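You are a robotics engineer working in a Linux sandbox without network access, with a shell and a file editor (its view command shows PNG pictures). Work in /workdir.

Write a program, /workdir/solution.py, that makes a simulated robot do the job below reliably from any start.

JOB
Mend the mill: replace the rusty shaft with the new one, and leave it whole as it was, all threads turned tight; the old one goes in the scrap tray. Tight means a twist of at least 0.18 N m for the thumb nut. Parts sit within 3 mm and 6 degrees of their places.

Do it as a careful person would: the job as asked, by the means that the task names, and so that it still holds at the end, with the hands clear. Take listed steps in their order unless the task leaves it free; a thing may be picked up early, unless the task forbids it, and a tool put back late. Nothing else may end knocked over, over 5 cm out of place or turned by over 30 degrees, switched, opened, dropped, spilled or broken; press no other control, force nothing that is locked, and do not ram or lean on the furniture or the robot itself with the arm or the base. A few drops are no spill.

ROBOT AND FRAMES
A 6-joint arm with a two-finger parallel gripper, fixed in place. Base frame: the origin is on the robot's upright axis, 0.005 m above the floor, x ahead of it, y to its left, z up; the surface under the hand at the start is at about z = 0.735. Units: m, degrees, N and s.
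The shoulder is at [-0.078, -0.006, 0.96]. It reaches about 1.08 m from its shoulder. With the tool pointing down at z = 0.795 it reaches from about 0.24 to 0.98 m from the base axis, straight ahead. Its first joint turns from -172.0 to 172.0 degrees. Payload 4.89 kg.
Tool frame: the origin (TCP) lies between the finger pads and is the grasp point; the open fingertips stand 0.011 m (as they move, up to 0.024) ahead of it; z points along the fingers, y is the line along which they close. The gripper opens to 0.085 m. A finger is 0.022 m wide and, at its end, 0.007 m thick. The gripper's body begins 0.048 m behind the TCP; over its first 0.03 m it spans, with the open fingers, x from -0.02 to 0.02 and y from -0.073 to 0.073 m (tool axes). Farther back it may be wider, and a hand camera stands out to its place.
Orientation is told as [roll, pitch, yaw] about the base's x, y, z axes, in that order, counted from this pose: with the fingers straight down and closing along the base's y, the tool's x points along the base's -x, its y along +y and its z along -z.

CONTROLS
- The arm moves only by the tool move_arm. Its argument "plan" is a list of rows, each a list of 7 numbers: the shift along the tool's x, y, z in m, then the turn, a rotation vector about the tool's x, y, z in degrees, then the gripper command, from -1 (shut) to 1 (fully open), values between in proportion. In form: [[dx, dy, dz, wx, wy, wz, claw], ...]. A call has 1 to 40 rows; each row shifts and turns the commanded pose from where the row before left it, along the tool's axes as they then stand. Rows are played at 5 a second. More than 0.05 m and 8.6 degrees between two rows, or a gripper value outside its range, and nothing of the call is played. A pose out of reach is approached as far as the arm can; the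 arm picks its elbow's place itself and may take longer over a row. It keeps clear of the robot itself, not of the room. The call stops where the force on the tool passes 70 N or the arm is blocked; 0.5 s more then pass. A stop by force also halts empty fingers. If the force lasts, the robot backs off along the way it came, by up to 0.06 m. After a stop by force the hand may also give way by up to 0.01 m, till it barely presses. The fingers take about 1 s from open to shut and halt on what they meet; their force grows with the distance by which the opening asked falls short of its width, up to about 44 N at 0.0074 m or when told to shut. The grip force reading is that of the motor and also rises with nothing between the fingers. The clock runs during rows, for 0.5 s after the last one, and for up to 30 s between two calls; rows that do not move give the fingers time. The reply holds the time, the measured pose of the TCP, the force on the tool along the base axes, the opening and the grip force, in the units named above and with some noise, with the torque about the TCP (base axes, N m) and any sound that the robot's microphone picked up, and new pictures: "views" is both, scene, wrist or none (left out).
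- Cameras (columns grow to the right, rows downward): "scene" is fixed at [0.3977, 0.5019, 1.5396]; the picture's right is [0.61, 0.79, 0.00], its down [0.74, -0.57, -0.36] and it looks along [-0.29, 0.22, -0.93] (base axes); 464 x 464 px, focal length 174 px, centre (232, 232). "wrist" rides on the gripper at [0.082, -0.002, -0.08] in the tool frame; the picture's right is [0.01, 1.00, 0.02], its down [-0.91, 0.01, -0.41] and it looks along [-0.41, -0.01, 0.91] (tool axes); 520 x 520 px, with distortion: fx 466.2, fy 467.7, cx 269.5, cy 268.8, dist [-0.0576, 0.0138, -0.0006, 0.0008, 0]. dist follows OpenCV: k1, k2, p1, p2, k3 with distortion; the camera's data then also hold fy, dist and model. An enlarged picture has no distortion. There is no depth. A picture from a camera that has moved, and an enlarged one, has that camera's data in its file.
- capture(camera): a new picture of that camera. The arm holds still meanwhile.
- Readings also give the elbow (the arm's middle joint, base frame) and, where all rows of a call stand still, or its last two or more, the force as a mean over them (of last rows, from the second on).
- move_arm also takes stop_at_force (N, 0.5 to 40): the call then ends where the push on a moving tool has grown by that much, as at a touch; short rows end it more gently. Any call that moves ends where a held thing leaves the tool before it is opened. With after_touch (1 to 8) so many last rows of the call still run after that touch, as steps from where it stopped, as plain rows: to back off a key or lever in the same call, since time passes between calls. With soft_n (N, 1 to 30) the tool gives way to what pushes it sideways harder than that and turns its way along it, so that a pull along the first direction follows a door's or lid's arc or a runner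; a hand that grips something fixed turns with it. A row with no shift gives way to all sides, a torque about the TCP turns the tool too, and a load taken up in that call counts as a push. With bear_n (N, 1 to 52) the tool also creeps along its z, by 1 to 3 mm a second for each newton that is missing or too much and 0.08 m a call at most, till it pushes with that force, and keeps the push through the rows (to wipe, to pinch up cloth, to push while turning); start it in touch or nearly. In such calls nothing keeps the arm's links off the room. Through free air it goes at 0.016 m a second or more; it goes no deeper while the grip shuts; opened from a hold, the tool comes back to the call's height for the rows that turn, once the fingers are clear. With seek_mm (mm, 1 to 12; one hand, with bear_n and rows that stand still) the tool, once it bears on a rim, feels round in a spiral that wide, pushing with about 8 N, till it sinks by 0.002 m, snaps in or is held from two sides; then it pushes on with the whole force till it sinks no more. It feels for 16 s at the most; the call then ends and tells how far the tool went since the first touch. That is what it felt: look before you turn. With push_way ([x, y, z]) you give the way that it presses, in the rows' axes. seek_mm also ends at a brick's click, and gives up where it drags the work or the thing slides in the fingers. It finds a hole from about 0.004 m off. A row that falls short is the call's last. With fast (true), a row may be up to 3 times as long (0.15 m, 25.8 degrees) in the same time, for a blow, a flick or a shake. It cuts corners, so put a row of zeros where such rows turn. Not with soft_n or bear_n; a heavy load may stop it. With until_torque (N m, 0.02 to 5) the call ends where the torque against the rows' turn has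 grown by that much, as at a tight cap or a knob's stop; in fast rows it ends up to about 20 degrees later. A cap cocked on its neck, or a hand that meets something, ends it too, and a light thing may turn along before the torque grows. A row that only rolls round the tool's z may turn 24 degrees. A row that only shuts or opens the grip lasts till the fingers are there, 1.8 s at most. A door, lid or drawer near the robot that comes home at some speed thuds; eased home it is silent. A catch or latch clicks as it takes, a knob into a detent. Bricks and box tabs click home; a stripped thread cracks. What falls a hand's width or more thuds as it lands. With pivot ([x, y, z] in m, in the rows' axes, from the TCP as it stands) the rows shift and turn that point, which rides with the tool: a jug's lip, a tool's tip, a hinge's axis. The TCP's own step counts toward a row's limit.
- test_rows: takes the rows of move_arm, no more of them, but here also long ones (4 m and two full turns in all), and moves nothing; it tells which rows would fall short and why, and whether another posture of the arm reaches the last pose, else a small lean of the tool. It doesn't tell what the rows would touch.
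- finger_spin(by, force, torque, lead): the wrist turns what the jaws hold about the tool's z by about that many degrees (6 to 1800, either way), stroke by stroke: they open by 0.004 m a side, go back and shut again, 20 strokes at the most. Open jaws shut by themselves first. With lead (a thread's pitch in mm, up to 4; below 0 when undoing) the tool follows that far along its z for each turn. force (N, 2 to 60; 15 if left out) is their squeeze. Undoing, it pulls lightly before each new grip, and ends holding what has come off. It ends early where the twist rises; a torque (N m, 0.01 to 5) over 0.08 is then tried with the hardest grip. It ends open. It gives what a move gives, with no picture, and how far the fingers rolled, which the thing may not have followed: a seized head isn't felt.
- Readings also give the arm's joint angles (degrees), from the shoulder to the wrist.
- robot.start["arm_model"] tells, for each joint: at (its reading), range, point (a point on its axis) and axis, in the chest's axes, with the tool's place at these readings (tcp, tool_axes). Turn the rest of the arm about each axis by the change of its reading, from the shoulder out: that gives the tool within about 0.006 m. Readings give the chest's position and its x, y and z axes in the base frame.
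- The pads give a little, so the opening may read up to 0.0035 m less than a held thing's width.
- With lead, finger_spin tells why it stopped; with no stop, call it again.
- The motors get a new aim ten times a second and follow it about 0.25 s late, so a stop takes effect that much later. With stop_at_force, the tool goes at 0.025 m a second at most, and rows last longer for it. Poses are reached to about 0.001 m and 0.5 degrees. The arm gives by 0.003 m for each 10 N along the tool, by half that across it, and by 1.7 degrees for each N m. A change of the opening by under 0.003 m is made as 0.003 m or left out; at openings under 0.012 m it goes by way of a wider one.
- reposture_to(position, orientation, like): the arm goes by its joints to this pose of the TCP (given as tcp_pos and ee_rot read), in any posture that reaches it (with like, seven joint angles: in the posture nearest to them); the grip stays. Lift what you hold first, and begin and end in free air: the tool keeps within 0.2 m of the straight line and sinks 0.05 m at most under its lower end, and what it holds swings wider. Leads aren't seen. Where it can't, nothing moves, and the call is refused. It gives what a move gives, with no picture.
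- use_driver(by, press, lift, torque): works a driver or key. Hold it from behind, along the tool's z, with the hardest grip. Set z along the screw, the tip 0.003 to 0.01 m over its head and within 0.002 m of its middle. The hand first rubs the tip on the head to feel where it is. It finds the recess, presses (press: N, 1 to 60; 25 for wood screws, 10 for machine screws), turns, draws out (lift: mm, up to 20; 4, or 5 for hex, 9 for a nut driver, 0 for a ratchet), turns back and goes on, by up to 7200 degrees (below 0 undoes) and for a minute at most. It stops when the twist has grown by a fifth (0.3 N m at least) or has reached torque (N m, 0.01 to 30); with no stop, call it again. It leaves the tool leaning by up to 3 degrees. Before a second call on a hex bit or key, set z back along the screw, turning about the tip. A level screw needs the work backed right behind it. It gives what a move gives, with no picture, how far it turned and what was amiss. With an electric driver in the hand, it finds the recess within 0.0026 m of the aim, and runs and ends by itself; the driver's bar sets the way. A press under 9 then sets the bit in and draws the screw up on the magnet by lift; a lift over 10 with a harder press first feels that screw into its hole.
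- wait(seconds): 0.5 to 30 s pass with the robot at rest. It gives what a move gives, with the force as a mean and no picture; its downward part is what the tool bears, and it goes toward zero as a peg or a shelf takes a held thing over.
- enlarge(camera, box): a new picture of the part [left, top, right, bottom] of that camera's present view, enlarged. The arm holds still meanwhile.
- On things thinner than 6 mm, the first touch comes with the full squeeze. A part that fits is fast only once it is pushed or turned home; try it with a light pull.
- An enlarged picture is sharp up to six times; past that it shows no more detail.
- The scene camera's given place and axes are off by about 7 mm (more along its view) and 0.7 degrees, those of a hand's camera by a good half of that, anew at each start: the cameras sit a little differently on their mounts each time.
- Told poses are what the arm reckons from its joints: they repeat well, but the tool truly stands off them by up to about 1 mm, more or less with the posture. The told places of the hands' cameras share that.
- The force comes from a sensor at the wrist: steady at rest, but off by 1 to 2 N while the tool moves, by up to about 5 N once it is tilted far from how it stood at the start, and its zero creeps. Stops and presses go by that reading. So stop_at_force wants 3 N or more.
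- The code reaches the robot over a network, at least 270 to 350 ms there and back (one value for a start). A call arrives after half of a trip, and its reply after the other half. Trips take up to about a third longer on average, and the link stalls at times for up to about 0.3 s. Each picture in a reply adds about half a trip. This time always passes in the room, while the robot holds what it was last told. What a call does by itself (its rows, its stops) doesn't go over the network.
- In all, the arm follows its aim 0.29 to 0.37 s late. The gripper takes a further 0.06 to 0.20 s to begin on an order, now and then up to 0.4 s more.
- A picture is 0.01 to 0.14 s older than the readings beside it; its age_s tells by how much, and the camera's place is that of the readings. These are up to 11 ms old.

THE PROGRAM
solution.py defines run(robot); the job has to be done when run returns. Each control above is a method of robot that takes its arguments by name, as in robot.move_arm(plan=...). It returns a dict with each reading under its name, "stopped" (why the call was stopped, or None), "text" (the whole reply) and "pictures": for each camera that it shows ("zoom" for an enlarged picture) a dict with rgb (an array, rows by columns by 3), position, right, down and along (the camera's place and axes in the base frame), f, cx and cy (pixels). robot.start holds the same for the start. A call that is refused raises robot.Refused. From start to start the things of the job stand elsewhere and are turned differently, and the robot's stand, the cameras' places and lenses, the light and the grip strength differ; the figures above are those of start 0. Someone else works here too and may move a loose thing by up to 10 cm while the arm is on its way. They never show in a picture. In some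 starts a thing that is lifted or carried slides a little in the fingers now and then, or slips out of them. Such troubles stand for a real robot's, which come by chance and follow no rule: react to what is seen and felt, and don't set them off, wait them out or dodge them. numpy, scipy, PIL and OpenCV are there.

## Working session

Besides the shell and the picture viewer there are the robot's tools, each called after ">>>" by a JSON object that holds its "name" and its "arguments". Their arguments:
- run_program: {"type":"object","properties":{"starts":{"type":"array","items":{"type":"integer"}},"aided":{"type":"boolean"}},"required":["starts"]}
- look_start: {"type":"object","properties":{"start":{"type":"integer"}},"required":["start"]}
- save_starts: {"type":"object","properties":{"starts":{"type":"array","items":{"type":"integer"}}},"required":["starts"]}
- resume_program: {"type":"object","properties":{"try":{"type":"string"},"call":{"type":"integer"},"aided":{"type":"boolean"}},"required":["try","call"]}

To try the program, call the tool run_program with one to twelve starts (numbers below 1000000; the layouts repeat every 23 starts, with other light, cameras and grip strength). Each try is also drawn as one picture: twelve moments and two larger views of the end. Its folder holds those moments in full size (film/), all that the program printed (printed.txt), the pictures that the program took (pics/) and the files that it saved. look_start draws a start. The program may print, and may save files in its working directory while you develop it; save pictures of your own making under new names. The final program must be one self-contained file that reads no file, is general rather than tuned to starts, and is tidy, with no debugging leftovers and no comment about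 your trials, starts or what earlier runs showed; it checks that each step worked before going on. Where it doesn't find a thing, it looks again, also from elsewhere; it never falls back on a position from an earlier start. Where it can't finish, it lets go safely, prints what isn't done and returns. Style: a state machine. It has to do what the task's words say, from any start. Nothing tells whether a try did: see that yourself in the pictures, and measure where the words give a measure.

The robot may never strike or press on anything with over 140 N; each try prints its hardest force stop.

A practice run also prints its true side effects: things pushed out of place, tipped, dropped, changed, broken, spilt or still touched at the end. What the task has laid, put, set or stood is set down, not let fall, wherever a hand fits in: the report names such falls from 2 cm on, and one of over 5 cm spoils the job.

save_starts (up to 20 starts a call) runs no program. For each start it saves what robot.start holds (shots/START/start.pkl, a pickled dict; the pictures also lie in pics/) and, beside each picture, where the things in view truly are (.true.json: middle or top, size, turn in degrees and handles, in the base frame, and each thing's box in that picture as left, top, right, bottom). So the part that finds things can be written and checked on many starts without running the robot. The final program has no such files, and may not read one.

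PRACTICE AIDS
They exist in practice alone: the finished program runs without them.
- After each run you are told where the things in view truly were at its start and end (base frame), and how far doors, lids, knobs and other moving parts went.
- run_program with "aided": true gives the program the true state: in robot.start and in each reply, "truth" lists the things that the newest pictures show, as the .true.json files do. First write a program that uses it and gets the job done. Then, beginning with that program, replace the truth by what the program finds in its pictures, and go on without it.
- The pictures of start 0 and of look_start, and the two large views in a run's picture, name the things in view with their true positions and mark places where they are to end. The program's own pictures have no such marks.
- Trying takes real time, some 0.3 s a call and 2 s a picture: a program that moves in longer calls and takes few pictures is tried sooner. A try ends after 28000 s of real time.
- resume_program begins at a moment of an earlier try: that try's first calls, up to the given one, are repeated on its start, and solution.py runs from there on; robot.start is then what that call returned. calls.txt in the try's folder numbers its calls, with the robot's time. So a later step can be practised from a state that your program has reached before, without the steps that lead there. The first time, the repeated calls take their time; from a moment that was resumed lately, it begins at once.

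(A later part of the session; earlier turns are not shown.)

```bash
cd /workdir && sed -n 295,358p src/80_job.py; cat src/60_arm.py; cat src/30_models.py; cat dev/build.sh; cat dev/devtools.py
```

```text
        arm.line(shift(z=hover - 0.012) @ part.pose @ tool).pause().play()
        arm.trim()
        goal = (part.pose @ tool)[2, 3]
        if arm.lower(goal, 5.0, 0.004) and arm.pose[2, 3] > goal + 0.002:
            raise Trouble(f"the fingers met something on their way to the {part.name}")
        return State.UNSCREW if part in self.threaded else State.LIFT

    def lift(self):
        arm, bench, part = self.arm, self.bench, self.part
        view = arm.jaws(0).look()
        if abs(arm.width - self.hold.width * part.size) > min(0.004, 0.6 * self.hold.width * MM):
            raise Trouble(f"the fingers missed the {part.name}")
        pads = at(turn(z=heading(arm.pose[:, 1]) - 90), arm.pose[:3, 3])
        seen = bench.refine(part, part.pose, [view], (0.00015, 0.001, 0.00015, 0, 0, 2), pads,
                            (5, 3, 2, 1.5, 1))
        log("   gripped", arm.width, (seen - part.pose)[:3, 3] @ pads[:3, :3] * 1000); truth(self, part, seen)  #DEV
        self.grip = inv(arm.pose) @ seen
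        clear = part.seat[2, 3] + part.kind.entry * part.size + 0.006 - seen[2, 3]
        height = max(0.012, clear * part.over_seat())
        part.place, arm.held_width = Place.HAND, arm.width
        if arm.rise(height, 0.005).play(stop_at_force=15):
            raise Trouble(f"the {part.name} is stuck")
        self.see_grip()
        return self.goal if self.hold in part.kind.grasps or self.goal is State.SCRAP else State.PARK

    def see_grip(self):
        """Plays the queued rows, and sees whether the part has slid in the fingers."""
        arm, bench, part = self.arm, self.bench, self.part
        view = arm.look()
        held = arm.pose @ self.grip
        pads = arm.pose @ shift(z=finger_reach(arm.width) - 0.008) @ turn(x=90)
        poses = [pads @ turn(z=angle) @ inv(pads) @ held for angle in range(-15, 16, 3)]
        score, seen = bench.best_of(part, poses, [view], 0.011, (0.002, 0.002, 0.0005, 1, 1, 4), pads)[0]
        near = bench.refine(part, held, [view], (0.0001, 0.0001, 0.0001, 0.2, 0.2, 0.2), pads, (2, 1.5))
        gain = score - max(bench.belief(part, pose, [view]) for pose in (held, near))
        moved = np.linalg.norm(view.project(part.skin(seen)) - view.project(part.skin(held)), axis=1)
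        log("   grip", round(score), "gain", round(gain), "px", round(np.median(moved), 1), (inv(arm.pose) @ seen - self.grip)[:3, 3] * 1000, rotvec(inv(arm.pose) @ seen @ inv(self.grip)), "w", arm.width, "SLID" * bool(gain > 12 and np.median(moved) > 3))  #DEV
        if gain > 12 and np.median(moved) > 3:
            self.grip = inv(arm.pose) @ seen
        part.pose = arm.pose @ self.grip
        truth(self, part, part.pose); show([view], [part.body()], "grip", bench.bodies(part))  #DEV
        return view

    def carry(self, pose):
        """Queues the way that takes the held part to a pose."""
        self.bench.travel(pose @ inv(self.grip), self.part.skin(self.grip))

    def steer(self, pose, step=0.02):
        """Queues a straight move of the held part to a pose."""
        return self.arm.line(pose @ inv(self.grip), step)

    def over(self, pose):
        """The pose raised till the held part is above everything."""
        return shift(z=self.bench.ceiling() - self.part.skin(pose)[:, 2].min()) @ pose

    def release(self, place):
        """Lets go, draws the hand up, and takes a picture."""
        arm, part = self.arm, self.part
        part.pose, part.place, arm.held_width = arm.pose @ self.grip, place, None
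        return arm.jaws(self.hold.gap * MM).pause().rise(0.02, 0.01).rise(0.025).look()

    # putting a part down

    def set_down(self, pose, place):
# --------------------------------------------------------------------------------------- arm

class Trouble(Exception):
    """A step did not work as it should."""


class Arm:
    """Moves the hand through poses in the base frame and takes pictures with its camera.

    The methods line, roll, jaws and pause queue rows; play sends them.
    """
    OPEN = 0.085

    def __init__(self, robot):
        self.robot, self.reply = robot, robot.start
        self.aim, self.claw, self.rows = self.pose, 2 * min(self.width / self.OPEN, 1) - 1, []
        self.shoulder = np.add(robot.start["chest position"], robot.start["arm_model"]["point"][0])
        self.mount = np.eye(4)
        self.first = View(robot.start["pictures"]["wrist"], self.pose, self.width, self.mount)
        self.held_width = None

    @property
    def pose(self):
        return tool_pose(self.reply)

    @property
    def width(self):
        return self.reply["gripper_width"]

    @property
    def wrist(self):
        return self.reply["joint angles"][-1]

    def polar(self, pose):
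        """A tool pose's bearing and distance from the first joint, and its yaw off that bearing."""
        out = pose[:2, 3] - self.shoulder[:2]
        bearing = heading(out)
        return bearing, np.hypot(*out), wrap(heading(pose[:, 1]) - 80 - bearing) - 10

    def bearing(self, point):
        return heading(np.subtract(point[:2], self.shoulder[:2]))

    def reaches(self, pose):
        wrist = apply(pose, [0, 0, -0.242]) - self.shoulder
        return (np.hypot(*wrist[:2]) > 0.34 and np.linalg.norm(wrist) < 0.905
                and abs(self.polar(pose)[2]) < 165 and pose[2, 2] < -0.4)

    def row(self, pose):
        """Queues one row to a pose. The robot reads rows to 0.1 mm and 0.01 degrees."""
        move = inv(self.aim) @ pose
        step = [*np.round(move[:3, 3], 4), *np.round(rotvec(move), 2)]
        self.rows.append([*step, self.claw])
        self.aim = self.aim @ nudge(step)

    def line(self, pose, step=0.04):
        start, move = self.aim, inv(self.aim) @ pose
        count = int(max(np.linalg.norm(move[:3, 3]) / step, np.linalg.norm(rotvec(move)) / 8.4)) + 1
        for share in np.arange(1, count + 1) / count:
            self.row(between(start, pose, share))
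        return self

    def rise(self, height, step=0.04):
        return self.line(shift(z=height) @ self.aim, step)

    def roll(self, angle, advance=0.0):
        start, count = self.aim, int(abs(angle) / 23.9) + 1
        for share in np.arange(1, count + 1) / count:
            self.row(start @ shift(z=share * advance) @ turn(z=share * angle))
        return self

    def jaws(self, width):
        self.claw = 2 * width / self.OPEN - 1
        return self.pause(1)

    def pause(self, count=2):
        self.rows += [[0, 0, 0, 0, 0, 0, self.claw]] * count
        return self

    def arc(self, goal, step=0.035):
        """Poses from the present one to the goal that swing round the first joint."""
        def frame(bearing, distance, yaw, z):
            return shift(*self.shoulder[:2], z) @ turn(z=bearing) @ shift(distance) @ turn(z=yaw)

        a, b = (np.array([*self.polar(pose), pose[2, 3]]) for pose in (self.aim, goal))
        leans = inv(frame(*a)) @ self.aim, inv(frame(*b)) @ goal
        swing, out, yaw, _ = b - a
        length = np.hypot(np.radians(swing) * max(a[1], b[1]), out)
        angle = np.hypot(swing + yaw, np.linalg.norm(rotvec(inv(leans[0]) @ leans[1])))
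        return [frame(*(a + share * (b - a))) @ between(*leans, share)
                for share in np.linspace(0, 1, int(max(length / step, angle / 8)) + 2)]

    def play(self, views="none", **options):
        """Plays the queued rows. Tells whether one of the stops in options ended them."""
        rows, self.rows = np.array(self.rows, float).tolist(), []
        for first in range(0, len(rows), 40):
            last = first + 40 >= len(rows)
            self.reply = self.robot.move_arm(plan=rows[first:first + 40], **options,
                                             views=views if last else "none")
            stopped = self.reply["stopped"] or ""
            short = "out of reach" in self.reply["text"]
            if stopped or short: "as much as" in stopped or log("   stop:", stopped[:90] or "OUT OF REACH", self.reply["tcp_pos"], self.reply["wrist_force"])  #DEV
            if "as much as" in stopped:
                self.aim = at(self.aim, [*self.aim[:2, 3], self.pose[2, 3]])
            elif stopped or short:
                self.aim = self.pose
            if self.held_width and ("left the tool" in stopped or self.width < self.held_width / 4):
                self.held_width = None
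                raise Trouble("the part left the fingers")
            if stopped and not options:
                raise Trouble(stopped)
            if stopped or short:
                return bool(stopped)
        return False

    def halt(self):
        """Forgets the queued rows."""
        self.rows, self.aim = [], self.pose

    def spin(self, angle, pitch, torque):
        """Turns what is between the jaws; tells whether the torque was reached, and the turn made."""
        self.reply = self.robot.finger_spin(by=angle, lead=pitch, force=30, torque=torque)
        self.aim = self.pose
        return "torque asked for" in (self.reply["stopped"] or ""), self.reply["fingers rolled"]

    def trim(self):
        """In free air, takes out what the hand stands off its aim."""
        for _ in range(2):
            goal, off = self.aim, inv(self.pose) @ self.aim
            if np.abs(off[:3, 3]).max() < 0.0008 and np.abs(rotvec(off)).max() < 0.5:
                return
            log("   trim", off[:3, 3] * 1000, rotvec(off))  #DEV
            self.aim = self.pose
            self.line(goal).pause().play()

    def lower(self, z, force=4.0, step=0.002):
        """Feels straight down towards a height; tells whether the hand met something."""
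        return self.rise(z - self.aim[2, 3], step).play(stop_at_force=force)

    def viewpoint(self, target, distance, yaw, lean):
        """The tool pose that has the target in the middle of the picture."""
        pose = down(yaw, lean)
        return at(pose, target - apply(pose @ self.first.told, [0, 0, distance]))

    def look(self):
        """Plays the queued rows, comes to rest and takes a picture."""
        self.pause().play(views="wrist")
        pictures = self.reply["pictures"] or self.robot.capture(camera="wrist")["pictures"]
        return View(pictures["wrist"], self.pose, self.width, self.mount)

    def zoom(self, point, radius):
        """An enlarged picture of the surroundings of a point."""
        local = apply(inv(self.pose @ self.mount @ self.first.told), point)
        half = int(np.clip(self.first.focal[0] * radius / local[2], 44, 200))
        middle = self.first.centre + self.first.focal * local[:2] / local[2]
        u, v = middle.clip(half, self.first.size - half).astype(int).tolist()
        reply = self.robot.enlarge(camera="wrist", box=[u - half, v - half, u + half, v + half])
        return View(reply["pictures"]["zoom"], self.pose, self.width, self.mount)


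# ------------------------------------------------------------------------------------ models
# Each part has its origin on its axis at its foot. The frame has its origin on the table, its x
# along the bridge bar and its y towards the back.

POST_X = 55.45
POST = [(0, 73.5), (4.3, 73.5), (4.3, 132.6), (2.65, 133.6), (2.65, 160.6), (2, 161.4), (0, 161.4)]
PLATE = Box(69.9, 56.3, 60.8, 73.6)

FRAME = Shape(
    Box(83, 69, 0, 11, outline=False), Box(62, 52, 10, 60.8, outline=False),
    Box(6, 10, 28, 40, y=-62, outline=False), PLATE,
    Lathe([(32.2, 73.5), (32.2, 79.6), (28, 79.6), (26.8, 78.4), (26.8, 73.5)], [1, 2, 3]),
    Lathe(POST, [5], -POST_X), Lathe(POST, [5], POST_X), marks=[circle_samples(4.2, 73.6)])
SQUARE_END = Shape(Box(4.14, 4.14, 102, 116.8), marks=[rectangle_samples(3.0, 3.0, 118.4)])
SHAFT = Shape(
    Lathe([(0, 0), (2.7, 0), (2.7, 12.5), (0, 12.5)], [1]),
    Lathe([(0, 12.5), (18.3, 12.5), (18.3, 15), (7.7, 35.6), (0, 35.6)], [1, 3]),
    Lathe([(0, 35.6), (5.76, 35.6), (5.76, 101.8), (0, 101.8)], [2]),
    Lathe([(0, 101.6), (5.0, 101.6), (5.0, 116.6), (3.6, 118.2), (0, 118.2)], [3]))
RING = Shape(Lathe([(20, 0), (26.15, 0), (26.15, 22.2), (20.25, 23.15), (16.5, 9.5)], range(5)))
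HOPPER = Shape(Lathe(
    [(27.3, 0), (29.7, 0), (29.7, 11.7), (44.65, 35.2), (44.65, 46.8), (42.35, 46.7), (42.5, 35.5),
     (27, 11.7), (20.2, 8.5), (27.3, 8)], range(1, 9)))
BAR = Shape(Box(67.85, 11.6, 0.2, 8.5), marks=[
    circle_samples(6.4, 8.5), circle_samples(3.55, 8.5, -POST_X), circle_samples(3.55, 8.5, POST_X)])
NUT = Shape(Lathe([(3, 0), (5.5, 0), (5.5, 4.9), (12.2, 4.9), (12.2, 13.7), (3.15, 13.8)], [1, 3, 4, 5]))
COLLAR = Shape(Lathe([(6.45, 0.7), (10.5, 0.3), (10.5, 19), (6.45, 18.6)], range(4)))
CRANK = Shape(
    Box(10.55, 10.55, 0.2, 12.4), Box(35.3, 6.3, 5.8, 11.6, x=45.3),
    Lathe([(0, 11.6), (7, 11.6), (11.3, 21.8), (11.3, 31.8), (8.8, 42.2), (0, 42.2)], [4], 73.2),
    marks=[rectangle_samples(4.3, 4.3, 12.5)])
TRAY = Shape(
    Box(80, 54, 0, 3, outline=False),
    *[Box(1.5, 54, 0, 34, x=x, outline=False) for x in (-78.5, 78.5)],
    *[Box(80, 1.5, 0, 34, y=y, outline=False) for y in (-52.5, 52.5)],
    marks=[rectangle_samples(80, 54, 0), rectangle_samples(83, 57, 35)])
BLOCK = Shape(Box(34, 34, 0, 29.5))
FINGER = Shape(
    Box(11, 3.3, -38, 0, y=3.7, outline=False), Box(10, 5, -38, -6, y=11, outline=False),
    Box(15, 16, -58, -30, y=20, outline=False), Box(20, 25, -90, -50, y=15, outline=False),
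    marks=[line_samples((-11, 0.4, -8), (-11, 0.4, -30)), line_samples((7, 0.15, 0), (-7, 0.15, 0)),
           line_samples((11, 1.5, 0), (11, 6, 0)), line_samples((11, 7, -2), (11, 7, -26))])


class Grasp(NamedTuple):
    """A hold on a part: the point lies depth behind the fingertips; gap is the opening before."""
    point: tuple
    width: float
    gap: float
    yaw: float = 0.0
    lean: float = 0.0
    depth: float = 0.0

    def tool(self, size):
        """The tool's pose in the part's frame."""
        back = finger_reach(self.width * size) - self.depth * MM
        return shift(*np.multiply(self.point, size)) @ down(self.yaw, self.lean) @ shift(z=-back)


class Kind(NamedTuple):
    """What is known about a sort of thing."""
    shape: Shape
    grasps: tuple = ()    # holds that suit the mill, the best first
    righting: tuple = ()  # holds for turning it back when it has fallen over
    rests: tuple = ()     # rotation vectors of the ways it may lie, other than upright
    period: int = 0       # the least turn about its axis that leaves it the same; 0 if it is round
    entry: float = 0.0    # how far over its seat it first meets another part (mm)
    catch: float = 0.0    # and where it last can catch on one


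def grasps(point, width, gap, yaws=(0,), leans=(0,), depth=0.0):
    return [Grasp(point, width, gap, yaw, lean, depth) for yaw in yaws for lean in leans]


FRONT = (90, 70, 110)
ASLANT = (40, -50, 45, -45, 135, -135)
FALLEN = [(0, 90, 0), (0, 180, 0)]

RUSTY_SHAFT_KIND = Kind(
    SHAFT, grasps((0, 0, 60), 11.5, 28, FRONT, (60, 52), 5),
    grasps((0, 0, 55), 11.5, 28, leans=(97, -97, 75, -75, 120, -120), depth=6),
    [(0, 97.5, 0)], entry=12, catch=12)
NEW_SHAFT_KIND = RUSTY_SHAFT_KIND._replace(
    grasps=grasps((0, 0, 94), 11.5, 28, (90,), (25, 12, 0, 38, 55), 12) + RUSTY_SHAFT_KIND.grasps)
RING_KIND = Kind(
    RING, grasps((0, 0, 21), 51.8, 66, (90, 80, 100), (35,), 8),
    grasps((0, 0, 15), 51.8, 66, leans=(0, *ASLANT), depth=6), FALLEN, entry=14, catch=4.5)
HOPPER_KIND = Kind(
    HOPPER, grasps((0, -42.4, 38.2), 4.3, 11.5, (0, 180)),
    grasps((0, -42.4, 43), 4.3, 14, leans=(33, -33, 125, -125), depth=2),
    [(0, 66.7, 0), (0, 180, 0)], entry=10, catch=7.5)
BAR_KIND = Kind(
    BAR, grasps((0, 0, 1.8), 23.2, 38, (0, 180)),
    [hold for x in (-40, 40) for hold in grasps((x, 0, 1.8), 23.2, 34, (0, 180))],
    [(90, 0, 0)], period=180, entry=44, catch=25)
NUT_KIND = Kind(
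    NUT, grasps((0, 0, 3.8), 24.4, 35, FRONT),
    grasps((0, 0, 10.5), 24.4, 35, leans=(20, -20, *ASLANT), depth=2.5), FALLEN, entry=17, catch=16)
COLLAR_KIND = Kind(
    COLLAR, grasps((0, 0, 5), 20.9, 34, FRONT),
    grasps((0, 0, 10.5), 20.9, 32, leans=(20, -20, *ASLANT[:4]), depth=2.5), FALLEN,
    entry=35, catch=18)
CRANK_KIND = Kind(
    CRANK, grasps((0, 0, 2.8), 21.6, 36, (0, 180)),
    grasps((73.2, 0, 28), 22.6, 34, (90, -90), (0, *ASLANT[:4]), 3),
    [(90, 0, 0), (-90, 0, 0)], period=360, entry=15.5, catch=15)

# The parts from the bottom up, with their seats in the frame. The crank sags on the shaft.
STACK = (
    ("rusty shaft", RUSTY_SHAFT_KIND, shift(z=61.8)),
    ("ring burr", RING_KIND, shift(z=74.1)),
    ("hopper", HOPPER_KIND, shift(z=89.55)),
    ("bridge bar", BAR_KIND, shift(z=136.2)),
    ("left nut", NUT_KIND, shift(-POST_X, z=145.1)),
    ("right nut", NUT_KIND, shift(POST_X, z=145.1)),
    ("collar", COLLAR_KIND, shift(z=145.1)),
    ("crank", CRANK_KIND, shift(z=164.7) @ turn(y=2.8)),
)


def whole_mill(pose):
    """The bodies of the assembled mill."""
    return [(FRAME, pose)] + [(kind.shape, pose @ seat) for _, kind, seat in STACK]


def hand_points(width):
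    """Points all over the hand, its camera and the wrist, in the tool frame."""
    def block(xs, ys, zs):
        return np.array(list(itertools.product(xs, ys, zs)))

    tip, inner = finger_reach(width), width / 2
    finger = np.vstack([block((-half, 0, half), (inner, inner + thick), [tip - back])
                        for back, half, thick in ((0, 0.011, 0.007), (0.012, 0.011, 0.013),
                                                  (0.028, 0.011, 0.018), (0.046, 0.014, 0.031))]
                       + [block((-0.019, 0.019), (0.02, 0.04, 0.058 + inner / 3), (-0.05, -0.065))])
    ring = np.radians(np.arange(0, 360, 30))
    body = [np.c_[r * np.cos(ring), r * np.sin(ring), np.full(12, z)]
            for r, z in ((0.04, -0.08), (0.04, -0.11), (0.045, -0.15), (0.06, -0.2), (0.08, -0.25))]
    camera = block((-0.072, -0.055, 0.05, 0.066, 0.098), (-0.016, 0, 0.016), (-0.07, -0.11))
    return np.vstack([finger, finger * [1, -1, 1], *body, camera])


#!/bin/sh
# build.sh [final | resume RUN CALL]: concatenate src into solution.py (with or without the logging lines)
cd /workdir
if [ "$1" = final ]; then cat src/*.py | grep -v '#DEV' > solution.py
else (cat src/*.py; cat dev/devtools.py; [ "$1" = resume ] && echo "RESUME = ('$2', $3)"; [ -f dev/extra.py ] && cat dev/extra.py) > solution.py; fi
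python3 -c "import ast;ast.parse(open('/workdir/solution.py').read())" && wc -l solution.py
import pickle, os, time, copy, traceback
np.set_printoptions(precision=2, suppress=True, linewidth=200, formatter={'float_kind': lambda v: ('%.4f' if 0 < abs(v) < 1.3 and _FINE[0] else '%.1f') % v})
_FINE = [False]
_log = [None]
def log(*a):
    if _log[0] is None: _log[0] = open('log.txt', 'w')
    out = []
    for x in a:
        _FINE[0] = isinstance(x, (np.ndarray, tuple)) and len(x) == 3 and (isinstance(x, tuple) or (0.7 < x[2] < 1.3 and 0.3 < np.hypot(x[0], x[1]) < 1.1))
        out.append('%.4g' % x if isinstance(x, float) else str(x))
    _log[0].write(' '.join(out) + '\n'); _log[0].flush()
class Spy:
    def __init__(s, r):
        s.r = r; s.start = r.start; s.Refused = r.Refused; s.calls = 0; s.truth = None; _SPY[0] = s
        s.out = open('replies.pkl', 'wb')
        if RESUME:
            old = load_replies(RESUME[0]); s.start = old[0]; s.calls = RESUME[1]
            for i in range(s.calls + 1): s.keep(i, old[i].get('_call'), old[i])
        else: s.keep(0, None, r.start)
    def keep(s, i, call, r):
        pics = {k: dict(p, rgb=cv2.imencode('.png', p['rgb'], [cv2.IMWRITE_PNG_COMPRESSION, 1])[1]) for k, p in (r.get('pictures') or {}).items()}
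        pickle.dump(dict(r, pictures=pics, _call=call), s.out); s.out.flush()
    def __getattr__(s, n):
        def f(**k):
            r = getattr(s.r, n)(**k); s.calls += 1; s.keep(s.calls, (n, k), r)
            if r.get('pictures'): s.truth = r.get('truth')
            for key in r:
                if 'sound' in key or 'heard' in key: log('   SOUND', key, r[key], 't', r.get('time_s'))
            return r
        return f
_SPY = [None]
def truth(job, part, pose):
    T = job.robot.truth
    if not T: return
    key = {'left nut': 'nut', 'right nut': 'nut'}.get(part.name, part.name)
    sk = part.skin(pose); c = part.middle(pose)
    T = sorted([t for t in T if key in t['name'] and 'centre' in t], key=lambda t: np.linalg.norm(c - t['centre']))
    if not T: log('      T none'); return
    t = T[0]; d = (np.array(t['centre']) - c) * 1000
    log('      T', t['name'], 'true-est(mill axes)', np.round(job.bench.mill[:3, :3].T @ d, 1).tolist(), 'yaw', t['yaw'], round(heading(pose[:, 0]), 1), 'tilt', t['tilt'], round(tilt(pose), 1), t['foot_top_z'])
def show(views, bodies, tag, others=()):
    os.makedirs('ov', exist_ok=True)
    for i, view in enumerate(views):
        k = 2; im = cv2.resize(view.rgb, None, fx=k, fy=k, interpolation=cv2.INTER_CUBIC); allp = []
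        im = cv2.LUT(im, (255 * (np.arange(256) / 255.) ** .75).astype(np.uint8))
        for sh, po in bodies:
            _, px, n = view.outline(sh, po, list(bodies) + list(others)); allp.append(px)
            for p in px: cv2.circle(im, tuple(int(round(v)) for v in ((p + .5) * k - .5) * 8), 14, (0, 255, 255), -1, cv2.LINE_AA, 3)
        if sum(map(len, allp)):
            p = np.vstack(allp) * k; c = (p.min(0) + p.max(0)) / 2; h = min(im.shape[0] / 2, (p.max(0) - p.min(0)).max() / 2 + 70); c = c.clip(h, im.shape[0] - h)
            im = im[int(c[1] - h):int(c[1] + h), int(c[0] - h):int(c[0] + h)]
        cv2.imwrite('ov/%03d_%s%d.jpg' % (_SPY[0].calls, tag, i), im[::-1, ::-1, ::-1])
def load_replies(run):
    out = []
    with open('/workdir/runs/%s/replies.pkl' % run, 'rb') as f:
        while True:
            try: r = pickle.load(f)
            except EOFError: return out
            for p in r['pictures'].values(): p['rgb'] = cv2.imdecode(p['rgb'], 1)
            out.append(r)
def _mkview(png, d):
    v = View.__new__(View); v.__dict__.update(d); v.rgb = cv2.imdecode(png, 1)
    v.tone = np.log(cv2.GaussianBlur(v.rgb.astype(np.float32), (0, 0), 0.7) + 20); return v
_PNG = {}
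class _P(pickle.Pickler):
    def persistent_id(s, o):
        if isinstance(o, Spy): return 'robot'
        if isinstance(o, Enum): return type(o).__name__ + '.' + o.name
        if isinstance(o, (type, Kind, Shape)) or o is _mkview:
            for k, v in globals().items():
                if v is o and getattr(o, '__module__', __name__) == Job.__module__: return k
    def reducer_override(s, o):
        if isinstance(o, View):
            if id(o) not in _PNG: _PNG[id(o)] = (o, cv2.imencode('.png', o.rgb)[1])
            return _mkview, (_PNG[id(o)][1], {k: v for k, v in o.__dict__.items() if np.size(v) < 1000})
        return NotImplemented
class _U(pickle.Unpickler):
    def persistent_load(s, k): return _SPY[0] if k == 'robot' else eval(k)
def checkpoint(job, state):
    if job.arm.rows or state.name in ('CHOOSE',): return
    os.makedirs('ck', exist_ok=True); name = 'ck/%03d.pkl' % job.robot.calls
    if os.path.exists(name): return
    keep = job.arm.reply; job.arm.reply = dict(keep, pictures={})
    try: _P(open(name, 'wb')).dump((state, job.__dict__))
    except Exception as e: log('checkpoint failed', repr(e))
    job.arm.reply = keep
def load_checkpoint(run, call): return _U(open('/workdir/runs/%s/ck/%03d.pkl' % (run, call), 'rb')).load()
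_JOB = [None]
def restore(job, state):
    _JOB[0] = job
    if not RESUME: return state
    state, d = load_checkpoint(*RESUME); fresh = job.arm.__dict__; job.__dict__.update(d)
    for k, v in fresh.items(): job.arm.__dict__.setdefault(k, v)
    return state
RESUME = None
cv2.setNumThreads(1)
def fallen(job):
    r = job.robot.capture(camera='scene'); p = job.part; key = {'left nut': 'nut', 'right nut': 'nut'}.get(p.name, p.name)
    for t in r.get('truth') or []:
        if key in t['name'] and 'centre' in t: log('   FALLEN', t['name'], 'mill frame', np.round(apply(inv(job.bench.mill), t['centre']) * 1000).tolist(), 'tilt', t['tilt'], 'tool', np.round(apply(inv(job.bench.mill), job.arm.pose[:3, 3]) * 1000).tolist())
```

>>> {"name": "run_program", "arguments": {"starts": [1,4,17,2], "aided": true}}

```text
start 1: the program ran to its end; ended at 565 s after 161 calls; force stops 0; side effects: none; picture: runs/017_start1/film.png
truly, at the start (base frame, m): ring burr middle [0.688, 0.238, 0.82], turned -94.0 degrees; brass hopper middle [0.688, 0.238, 0.848], turned -94.0 degrees; bridge bar middle [0.688, 0.237, 0.876], turned -94.0 degrees; spacer collar middle [0.688, 0.237, 0.891], turned -94.0 degrees; mill crank middle [0.686, 0.198, 0.922], turned -94.0 degrees; thumb nut middle [0.692, 0.294, 0.889], turned -138.0 degrees; thumb nut middle [0.684, 0.181, 0.889], turned 134.0 degrees; rusty shaft middle [0.688, 0.237, 0.857], turned -94.0 degrees; scrap tray top [0.617, -0.073, 0.736], turned -77.0 degrees
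truly, at the end (base frame, m): new shaft middle [0.688, 0.238, 0.856], turned 165.0 degrees; ring burr middle [0.653, 0.474, 0.745], turned -91.0 degrees; brass hopper middle [0.463, 0.312, 0.756], turned -94.0 degrees; bridge bar middle [0.418, 0.162, 0.737], turned -95.0 degrees; mill crank middle [0.54, 0.193, 0.755], turned -94.0 degrees; thumb nut middle [0.568, 0.327, 0.74], turned 73.0 degrees; rusty shaft middle [0.616, -0.074, 0.749], turned -167.0 degrees; scrap tray top [0.617, -0.073, 0.736], turned -77.0 degrees; grounds box middle [0.674, 0.239, 0.767], turned -94.0 degrees; leaflet middle [0.896, 0.599, 0.865], turned -81.0 degrees
grasp: the hand can't get at the ring burr
Not done: the ring burr is not in the mill; the hopper is not in the mill; the bridge bar is not in the mill; the left nut is not in the mill; the right nut is not in the mill; the collar is not in the mill; the crank is not in the mill; the nuts have not been tightened.

start 4: the program ran to its end; ended at 868 s after 238 calls; force stops 0; side effects: none; picture: runs/017_start4/film.png
truly, at the start (base frame, m): new shaft middle [0.442, 0.497, 0.805], turned 130.0 degrees; brass hopper middle [0.451, 0.616, 0.859], turned -49.0 degrees; bridge bar middle [0.451, 0.616, 0.886], turned -49.0 degrees; mill crank middle [0.476, 0.587, 0.93], turned -49.0 degrees; thumb nut middle [0.415, 0.658, 0.897], turned -49.0 degrees; scrap tray top [0.612, 0.347, 0.75], turned -31.0 degrees; scrap tray middle [0.612, 0.347, 0.764], turned -31.0 degrees; wooden block middle [0.681, 0.476, 0.761], turned -26.0 degrees
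truly, at the end (base frame, m): new shaft middle [0.442, 0.497, 0.805], turned 130.0 degrees; ring burr middle [0.376, 0.376, 0.758], turned -49.0 degrees; brass hopper middle [0.271, 0.677, 0.77], turned -49.0 degrees; bridge bar middle [0.226, 0.527, 0.751], turned -50.0 degrees; mill crank middle [0.361, 0.482, 0.769], turned -49.0 degrees; thumb nut middle [0.301, 0.587, 0.754], turned 70.0 degrees; rusty shaft middle [0.241, 0.394, 0.759], turned -146.0 degrees; scrap tray top [0.612, 0.347, 0.75], turned -31.0 degrees
locate: the rusty shaft is nowhere to be seen
Not done: the new shaft is not in the mill; the ring burr is not in the mill; the hopper is not in the mill; the bridge bar is not in the mill; the left nut is not in the mill; the right nut is not in the mill; the collar is not in the mill; the crank is not in the mill; the rusty shaft is not in the scrap tray; the nuts have not been tightened.

start 17: the program ran to its end; ended at 723 s after 201 calls; force stops 0; side effects: none; picture: runs/017_start17/film.png
truly, at the start (base frame, m): new shaft middle [0.664, 0.62, 0.804], turned 113.0 degrees; ring burr middle [0.424, 0.711, 0.83], turned -48.0 degrees; brass hopper middle [0.423, 0.711, 0.856], turned -48.0 degrees; bridge bar middle [0.423, 0.711, 0.883], turned -48.0 degrees; spacer collar middle [0.423, 0.711, 0.897], turned -48.0 degrees; mill crank middle [0.448, 0.684, 0.926], turned -48.0 degrees; thumb nut middle [0.388, 0.751, 0.893], turned -48.0 degrees; thumb nut middle [0.459, 0.671, 0.895], turned 153.0 degrees; rusty shaft middle [0.423, 0.711, 0.864], turned -48.0 degrees; scrap tray top [0.629, 0.426, 0.751], turned -32.0 degrees; scrap tray middle [0.629, 0.426, 0.766], turned -32.0 degrees; wooden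 block middle [0.547, 0.618, 0.762], turned -58.0 degrees
truly, at the end (base frame, m): new shaft middle [0.424, 0.711, 0.864], turned 115.0 degrees; ring burr middle [0.347, 0.49, 0.759], turned -49.0 degrees; brass hopper middle [0.184, 0.562, 0.77], turned -47.0 degrees; bridge bar middle [0.243, 0.622, 0.752], turned -48.0 degrees; spacer collar middle [0.319, 0.532, 0.757], turned -48.0 degrees; mill crank middle [0.33, 0.617, 0.769], turned -61.0 degrees; thumb nut middle [0.258, 0.697, 0.754], turned 68.0 degrees; thumb nut middle [0.438, 0.502, 0.754], turned 1.0 degrees; rusty shaft middle [0.629, 0.427, 0.764], turned -123.0 degrees; scrap tray top [0.629, 0.426, 0.751], turned -32.0 degrees; wooden block middle [0.547, 0.618, 0.762], turned -58.0 degrees; grounds box middle [0.414, 0.702, 0.78], turned -48.0 degrees; scrap tray middle [0.629, 0.426, 0.766], turned -32.0 degrees
park: the part left the fingers
grasp: the hand can't get at the ring burr
Not done: the ring burr is not in the mill; the hopper is not in the mill; the bridge bar is not in the mill; the left nut is not in the mill; the right nut is not in the mill; the collar is not in the mill; the crank is not in the mill; the nuts have not been tightened.

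start 2: the program ran to its end; ended at 886 s after 243 calls; force stops 0; side effects: none; picture: runs/017_start2/film.png
truly, at the start (base frame, m): new shaft middle [0.435, 0.634, 0.805], turned -66.0 degrees; ring burr middle [0.339, 0.707, 0.831], turned -44.0 degrees; brass hopper middle [0.339, 0.707, 0.858], turned -44.0 degrees; bridge bar middle [0.339, 0.707, 0.885], turned -44.0 degrees; mill crank middle [0.366, 0.681, 0.928], turned -44.0 degrees; thumb nut middle [0.301, 0.745, 0.896], turned -44.0 degrees; thumb nut middle [0.378, 0.669, 0.897], turned -22.0 degrees; rusty shaft middle [0.339, 0.707, 0.866], turned -44.0 degrees; scrap tray top [0.561, 0.429, 0.751], turned -43.0 degrees
truly, at the end (base frame, m): new shaft middle [0.435, 0.634, 0.805], turned -66.0 degrees; ring burr middle [0.398, 0.557, 0.759], turned -45.0 degrees; brass hopper middle [0.098, 0.513, 0.77], turned -44.0 degrees; bridge bar middle [0.144, 0.603, 0.752], turned -44.0 degrees; mill crank middle [0.278, 0.558, 0.769], turned -45.0 degrees; thumb nut middle [0.204, 0.648, 0.754], turned 134.0 degrees; thumb nut middle [0.369, 0.483, 0.754], turned -171.0 degrees; rusty shaft middle [0.16, 0.706, 0.805], turned -130.0 degrees; scrap tray top [0.561, 0.429, 0.751], turned -43.0 degrees; leaflet middle [0.279, 1.068, 0.874], turned -53.0 degrees
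scrap: could not lay the rusty shaft in the tray
Not done: the new shaft is not in the mill; the ring burr is not in the mill; the hopper is not in the mill; the bridge bar is not in the mill; the left nut is not in the mill; the right nut is not in the mill; the collar is not in the mill; the crank is not in the mill; the rusty shaft is not in the scrap tray; the nuts have not been tightened.
```

```bash
cd /workdir && grep -v '^      T' runs/017_start1/log.txt | tail -75 | cut -c1-200
```

```text
   set down at 0.6 True
CHOOSE bridge bar t 328.1 call 97
LOCATE hopper t 328.1 call 97
GRASP hopper t 328.1 call 97
   plan 1.11 ((0, -42.4, 38.2), 4.3, 11.5, 180, 0, 0.0) rel yaw 64
   seen 137 137 [0.1 0.4 0.1] [0.0 0.0 -0.2]
LIFT hopper t 338.6 call 100
   gripped 0.0039 [-0.9 0.6 0.1]
   grip 79 gain 0 px 0.3 [-0.2 0.0 0.1] [-0.0 -0.1 -0.0] w 0.0039 
PARK hopper t 344.1 call 103
   spot [0.4638 0.3125 0.7327]
   grip 95 gain 2 px 1.1 [0.3 -0.2 0.3] [-0.1 0.0 -0.0] w 0.0039 
   spot [0.4638 0.3125 0.7327]
   grip 99 gain 1 px 1 [0.2 -0.2 0.4] [-0.2 0.0 -0.0] w 0.0039 
   set down at 0.5 True
CHOOSE hopper t 360.9 call 108
LOCATE ring burr t 360.9 call 108
GRASP ring burr t 360.9 call 108
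   plan 0.28 ((0, 0, 21), 51.8, 66, 90, 35, 8) rel yaw -25
   seen 67 68 [-0.3 0.0 0.2] [0.0 0.0 -0.1]
LIFT ring burr t 372.4 call 111
   gripped 0.0537 [0.0 -0.3 0.6]
   grip 66 gain -7 px 0.8 [0.6 -0.0 -0.8] [-0.1 -0.5 0.1] w 0.0537 
PARK ring burr t 378.6 call 114
   spot [0.6138 0.4025 0.7327]
   grip 91 gain -1 px 1 [0.8 0.0 -1.2] [-0.1 -0.6 0.1] w 0.0537 
   spot [0.6138 0.4025 0.7327]
   grip 66 gain -6 px 0.8 [0.5 0.0 -0.7] [-0.1 -0.6 0.1] w 0.0537 
   set down at 1 True
CHOOSE ring burr t 395.2 call 119
LOCATE rusty shaft t 395.2 call 119
   tray 196 (array([0.6181, -0.0728, 0.7327]), 102.94843965719843, array([0.9720, 0.9379, 1.0018]))
GRASP rusty shaft t 406.5 call 121
   plan 0.28 ((0, 0, 60), 11.5, 28, 90, 60, 5) rel yaw -25
   seen 64 55 [0.1 0.5 0.0] [0.0 0.0 -0.0]
LIFT rusty shaft t 419.9 call 124
   gripped 0.012 [0.0 -0.0 0.3]
   grip 60 gain 5 px 2.4 [-0.9468 0.1353 0.7175] [-0.0 -2.4 0.0] w 0.012 
SCRAP rusty shaft t 425.4 call 127
   grip 66 gain 1 px 1.8 [-0.7895 0.0373 0.9992] [0.1 -2.1 -0.2] w 0.012 
   tray still there 15
   grip 70 gain -1 px 1.8 [-0.6977 0.2147 0.9308] [-0.0 -2.5 0.1] w 0.012 
   set down at 1.6 True
   confirm rusty shaft 108 [0.6037 -0.0150 0.7580] 98
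CHOOSE rusty shaft t 452.7 call 134
LOCATE new shaft t 452.7 call 134
   confirm new shaft 77 [0.7670 0.2206 0.7325] 0
GRASP new shaft t 465 call 136
   plan 0.64 ((0, 0, 94), 11.5, 28, 90, 25, 12) rel yaw -17
   seen 39 34 [-0.0 -0.0 -0.0] [0.0 0.0 0.0]
LIFT new shaft t 476.7 call 139
   gripped 0.0117 [-0.0 -1.0 -0.0]
   grip 10 gain 3 px 12.2 [10.0 0.3 -2.4] [-0.0 10.1 0.0] w 0.0117 
SEAT new shaft t 482.3 call 142
   grip 30 gain 5 px 2 [-0.1 1.1 0.3] [-0.6 0.8 0.3] w 0.0117 
   grip 49 gain 3 px 1.8 [-0.2 1.0 1.6] [-0.4 1.5 0.2] w 0.0117 
   trim [-0.4 0.3 -0.7] [-0.5 -0.0 -0.0]
   down 0.1
   sits new shaft 52 0.25 [-0.1 0.4 -0.4] [-0.2 -0.1 0.0]
CHOOSE new shaft t 500.3 call 148
LOCATE ring burr t 500.3 call 148
   confirm ring burr 286 [0.6136 0.4019 0.7336] 0
GRASP ring burr t 509 call 150
   plan 0.73 ((0, 0, 21), 51.8, 66, 90, 35, 8) rel yaw -41
   seen -113 -121 [5.2 -6.5 -0.0] [0.0 -0.0 0.0]
LOCATE ring burr t 515.5 call 151
   confirm ring burr -253 [0.6043 0.4013 0.7336] 0
   search ring burr (0, 0, 0) 320 [0.6539 0.4744 0.7327]
   on mill ring burr [(69, [0.689, 0.236, 0.807], 7), (77, [0.687, 0.236, 0.804], 9), (-39, [0.685, 0.237, 0.834], 90), (38, [0.69, 0.232, 0.833], 174)]
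   confirm ring burr 270 [0.6534 0.4741 0.7564] 180
GRASP ring burr t 561.5 call 160
   plan inf ((0, 0, 21), 51.8, 66, 90, 35, 8) rel yaw -128
!! TROUBLE Hopeless("the hand can't get at the ring burr")
GIVE_UP ring burr t 561.5 call 160
WITHDRAW ring burr t 561.5 call 160
```

```bash
cd /workdir && grep -n -A70 'LOCATE rusty' runs/017_start4/log.txt | head -90 | cut -c1-180; echo ------; grep -E 'tray' runs/017_start2/log.txt | cut -c1-200
```

```text
154:LOCATE rusty shaft t 459.9 call 141
155-   tray 134 (array([0.6103, 0.3485, 0.7464]), 149.36739829412045, array([0.9536, 0.9260, 0.9674]))
156-GRASP rusty shaft t 469.8 call 143
157-   plan 0.19 ((0, 0, 60), 11.5, 28, 90, 60, 5) rel yaw -17
158-   seen 39 35 [-0.1 -0.6 -0.1] [0.0 0.0 0.0]
159-      T rusty shaft true-est(mill axes) [0.7, 0.4, 0.7] yaw -49 -49 tilt 0 0 [0.809, 0.925]
160-LIFT rusty shaft t 483.2 call 146
161-   gripped 0.0115 [-0.0 -0.4 -0.2]
162-      T rusty shaft true-est(mill axes) [0.7, -0.1, 0.8] yaw -49 -49.4 tilt 0 0 [0.809, 0.925]
163-   grip 57 gain -1 px 1.8 [-0.4 0.1 0.6] [-0.1 -2.0 0.2] w 0.0115 
164-      T rusty shaft true-est(mill axes) [0.9, -0.1, 0.7] yaw -49 -49.3 tilt 0 0 [0.827, 0.944]
165-SCRAP rusty shaft t 488.9 call 149
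166-   grip 60 gain -1 px 3.3 [-0.9 0.2 0.6] [-0.1 -2.1 0.1] w 0.0115 
167-      T rusty shaft true-est(mill axes) [0.9, -0.6, -0.1] yaw -121 -120.6 tilt 97 97.3 [0.912, 0.963]
168-   tray still there 4
169-   tray -25 (array([0.5511, 0.3482, 0.7464]), 135.97557017332358, array([0.9983, 0.9912, 0.9978]))
170-PARK rusty shaft t 495.3 call 150
171-   spot [0.1954 0.4519 0.7464]
172-   grip 65 gain -4 px 1.7 [-0.4 0.0 0.4] [-0.1 -1.9 0.1] w 0.0115 
173-      T rusty shaft true-est(mill axes) [0.5, 0.8, 0.6] yaw -120 -120.4 tilt 0 0.2 [0.926, 1.043]
174-   spot [0.1954 0.4519 0.7464]
175-   grip 65 gain -3 px 2.7 [-0.6 0.2 0.1] [-0.1 -1.7 0.1] w 0.0115 
176-      T rusty shaft true-est(mill axes) [0.4, 0.7, 1.1] yaw -120 -120 tilt 0 0.2 [0.764, 0.881]
177-   set down at -0.9 True
178-CHOOSE rusty shaft t 513.3 call 155
179:LOCATE rusty shaft t 513.3 call 155
180-   tray 134 (array([0.6103, 0.3483, 0.7464]), 149.40961918890866, array([0.9535, 0.9268, 0.9648]))
181-   stop: OUT OF REACH [0.1513, 0.3935, 0.9823] [-1.0, 0.1, -0.3]
182-   confirm rusty shaft 173 [0.1952 0.4531 0.7455] 0
183-      T rusty shaft true-est(mill axes) [1.3, -0.2, 0.8] yaw -120 -119.6 tilt 0 0.1 [0.747, 0.864]
184-GRASP rusty shaft t 532.1 call 159
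185-   plan 1.18 ((0, 0, 60), 11.5, 28, 90, 60, 5) rel yaw -105
186-   stop: OUT OF REACH [0.1513, 0.3936, 0.9824] [-1.0, -0.3, -0.5]
187-   seen 81 76 [-0.3 0.1 0.0] [0.0 -0.0 0.3]
188-      T rusty shaft true-est(mill axes) [1.5, -0.0, 0.8] yaw -120 -119.4 tilt 0 0.1 [0.747, 0.864]
189-LIFT rusty shaft t 543.4 call 162
190-   gripped 0.0115 [-0.1 0.2 -0.1]
191-      T rusty shaft true-est(mill axes) [0.6, 1.7, 0.9] yaw -120 -119.5 tilt 1 0.1 [0.747, 0.864]
192-   grip 60 gain -4 px 3.4 [-1.0620 0.0715 1.1061] [0.1 -2.5 -0.1] w 0.0115 
193-      T rusty shaft true-est(mill axes) [0.7, 1.5, 1.3] yaw -120 -119.4 tilt 0 0.2 [0.758, 0.875]
194-SCRAP rusty shaft t 549 call 165
195-   grip 61 gain 3 px 4.6 [-1.4 0.1 1.3] [0.1 -2.1 -0.1] w 0.0115 
196-      T rusty shaft true-est(mill axes) [0.6, 0.1, -0.1] yaw -120 -120.7 tilt 97 97.6 [0.91, 0.961]
197-   tray still there 5
198-   tray -22 (array([0.5466, 0.3503, 0.7464]), 134.83875678031725, array([1.0183, 0.9673, 0.9987]))
199-PARK rusty shaft t 555.8 call 166
200-   spot [0.1954 0.4519 0.7464]
201-   grip 70 gain -3 px 2.3 [-0.7485 0.1254 1.0032] [0.1 -2.0 -0.1] w 0.0115 
202-      T rusty shaft true-est(mill axes) [0.7, 0.5, 1.1] yaw -121 -120.6 tilt 0 0.3 [0.925, 1.042]
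203-   spot [0.1954 0.4519 0.7464]
204-   grip 61 gain -7 px 3.4 [-0.9780 0.4643 1.1842] [0.0 -2.1 -0.0] w 0.0115 
205-      T rusty shaft true-est(mill axes) [0.4, 1.2, 0.7] yaw -122 -121.3 tilt 0 0.2 [0.763, 0.88]
206-   set down at -0.8 True
207-CHOOSE rusty shaft t 573.6 call 171
208:LOCATE rusty shaft t 573.6 call 171
209-   tray 134 (array([0.6107, 0.3481, 0.7464]), 149.3504385991894, array([0.9460, 0.9243, 0.9794]))
210-   stop: OUT OF REACH [0.1524, 0.393, 0.9825] [-1.1, 0.5, -0.1]
211-   confirm rusty shaft 160 [0.1966 0.4524 0.7457] 0
212-      T rusty shaft true-est(mill axes) [0.5, 0.1, 0.6] yaw -122 -120.9 tilt 0 0.1 [0.747, 0.864]
213-GRASP rusty shaft t 592.5 call 175
214-   plan 1.19 ((0, 0, 60), 11.5, 28, 90, 60, 5) rel yaw -106
215-   stop: OUT OF REACH [0.1535, 0.3947, 0.9813] [-0.8, -0.1, -0.2]
216-   seen 74 80 [0.1 0.6 0.0] [-0.0 -0.0 0.2]
217-      T rusty shaft true-est(mill axes) [0.9, -0.4, 0.6] yaw -122 -120.7 tilt 0 0.1 [0.747, 0.864]
218-LIFT rusty shaft t 604 call 178
219-   gripped 0.0115 [-0.1 -0.0 -0.1]
220-      T rusty shaft true-est(mill axes) [1.2, 0.9, 0.7] yaw -122 -120.9 tilt 0 0.1 [0.747, 0.864]
221-   grip 65 gain -2 px 2.4 [-0.8331 0.0313 1.2242] [0.0 -2.0 -0.0] w 0.0115 
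222-      T rusty shaft true-est(mill axes) [1.1, 1.0, 0.9] yaw -122 -120.9 tilt 0 0.1 [0.759, 0.875]
223-SCRAP rusty shaft t 609.3 call 181
224-   grip 61 gain 2 px 2.9 [-0.9 0.5 1.6] [-0.1 -2.1 0.1] w 0.0115 
225-      T rusty shaft true-est(mill axes) [0.4, -0.2, 0.2] yaw -120 -120.7 tilt 97 97.4 [0.911, 0.962]
226-   tray still there 7
227-   tray -18 (array([0.5502, 0.3484, 0.7464]), 136.48741974272306, array([0.9709, 0.9792, 0.9892]))
228-PARK rusty shaft t 616 call 182
229-   spot [0.1954 0.4519 0.7464]
230-   grip 69 gain -2 px 2.4 [-0.7257 0.4139 1.2972] [-0.1 -1.9 0.1] w 0.0115 
231-      T rusty shaft true-est(mill axes) [1.4, 0.9, 0.6] yaw -122 -120.9 tilt 0 0.2 [0.926, 1.043]
232-   spot [0.1954 0.4519 0.7464]
233-   grip 68 gain -1 px 2.2 [-0.7547 0.1835 1.1987] [-0.1 -1.8 0.2] w 0.0115 
234-      T rusty shaft true-est(mill axes) [0.7, 0.7, 0.6] yaw -122 -120.8 tilt 0 0.2 [0.764, 0.881]
235-   set down at -0.5 True
236-CHOOSE rusty shaft t 634 call 187
237:LOCATE rusty shaft t 634 call 187
238-   tray 136 (array([0.6103, 0.3484, 0.7464]), 149.38240057127436, array([0.9541, 0.9255, 0.9624]))
239-   stop: OUT OF REACH [0.1511, 0.3944, 0.9821] [-0.6, 0.5, -0.2]
240-   confirm rusty shaft 169 [0.1960 0.4531 0.7460] 0
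241-      T rusty shaft true-est(mill axes) [0.7, 0.6, 0.4] yaw -122 -120.4 tilt 0 0.1 [0.747, 0.864]
242-GRASP rusty shaft t 652.7 call 191
243-   plan 1.17 ((0, 0, 60), 11.5, 28, 90, 60, 5) rel yaw -106
------
   tray 78 (array([0.5610, 0.4284, 0.7475]), 136.77432616345698, array([0.9442, 0.9288, 1.0779]))
   tray 135 (array([0.5611, 0.4283, 0.7475]), 137.07889740820923, array([0.9456, 0.9280, 1.0675]))
   tray still there 5
   tray -30 (array([0.4974, 0.4329, 0.7475]), 131.21027223531522, array([1.0445, 1.0182, 1.0160]))
   tray 136 (array([0.5610, 0.4281, 0.7475]), 137.04824415353997, array([0.9458, 0.9281, 1.0695]))
   tray still there 2
   tray -29 (array([0.4969, 0.4350, 0.7475]), 130.61059287406678, array([1.0076, 1.0364, 1.0123]))
   tray 136 (array([0.5611, 0.4282, 0.7475]), 136.9395211477851, array([0.9453, 0.9285, 1.0579]))
   tray still there 4
   tray -29 (array([0.5036, 0.4242, 0.7475]), 132.08020274051552, array([0.9204, 1.0220, 0.9889]))
   tray 134 (array([0.5610, 0.4283, 0.7475]), 136.97390669060087, array([0.9436, 0.9284, 1.0607]))
   tray still there 4
   tray -26 (array([0.4970, 0.4348, 0.7475]), 128.28959192439916, array([1.0257, 1.0250, 1.0138]))
   tray 136 (array([0.5609, 0.4281, 0.7475]), 136.97692836346465, array([0.9432, 0.9283, 1.0703]))
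   tray still there 6
   tray -37 (array([0.5002, 0.4309, 0.7475]), 129.31904317803202, array([0.9185, 1.0343, 0.9926]))
   tray 133 (array([0.5608, 0.4280, 0.7475]), 136.90366106164925, array([0.9433, 0.9259, 1.0771]))
   tray still there 2
   tray -32 (array([0.4962, 0.4356, 0.7475]), 129.73240549333124, array([0.9913, 1.0320, 1.0081]))
   tray 137 (array([0.5608, 0.4282, 0.7475]), 137.04363871910246, array([0.9432, 0.9270, 1.0708]))
!! TROUBLE Hopeless('could not lay the rusty shaft in the tray')
```

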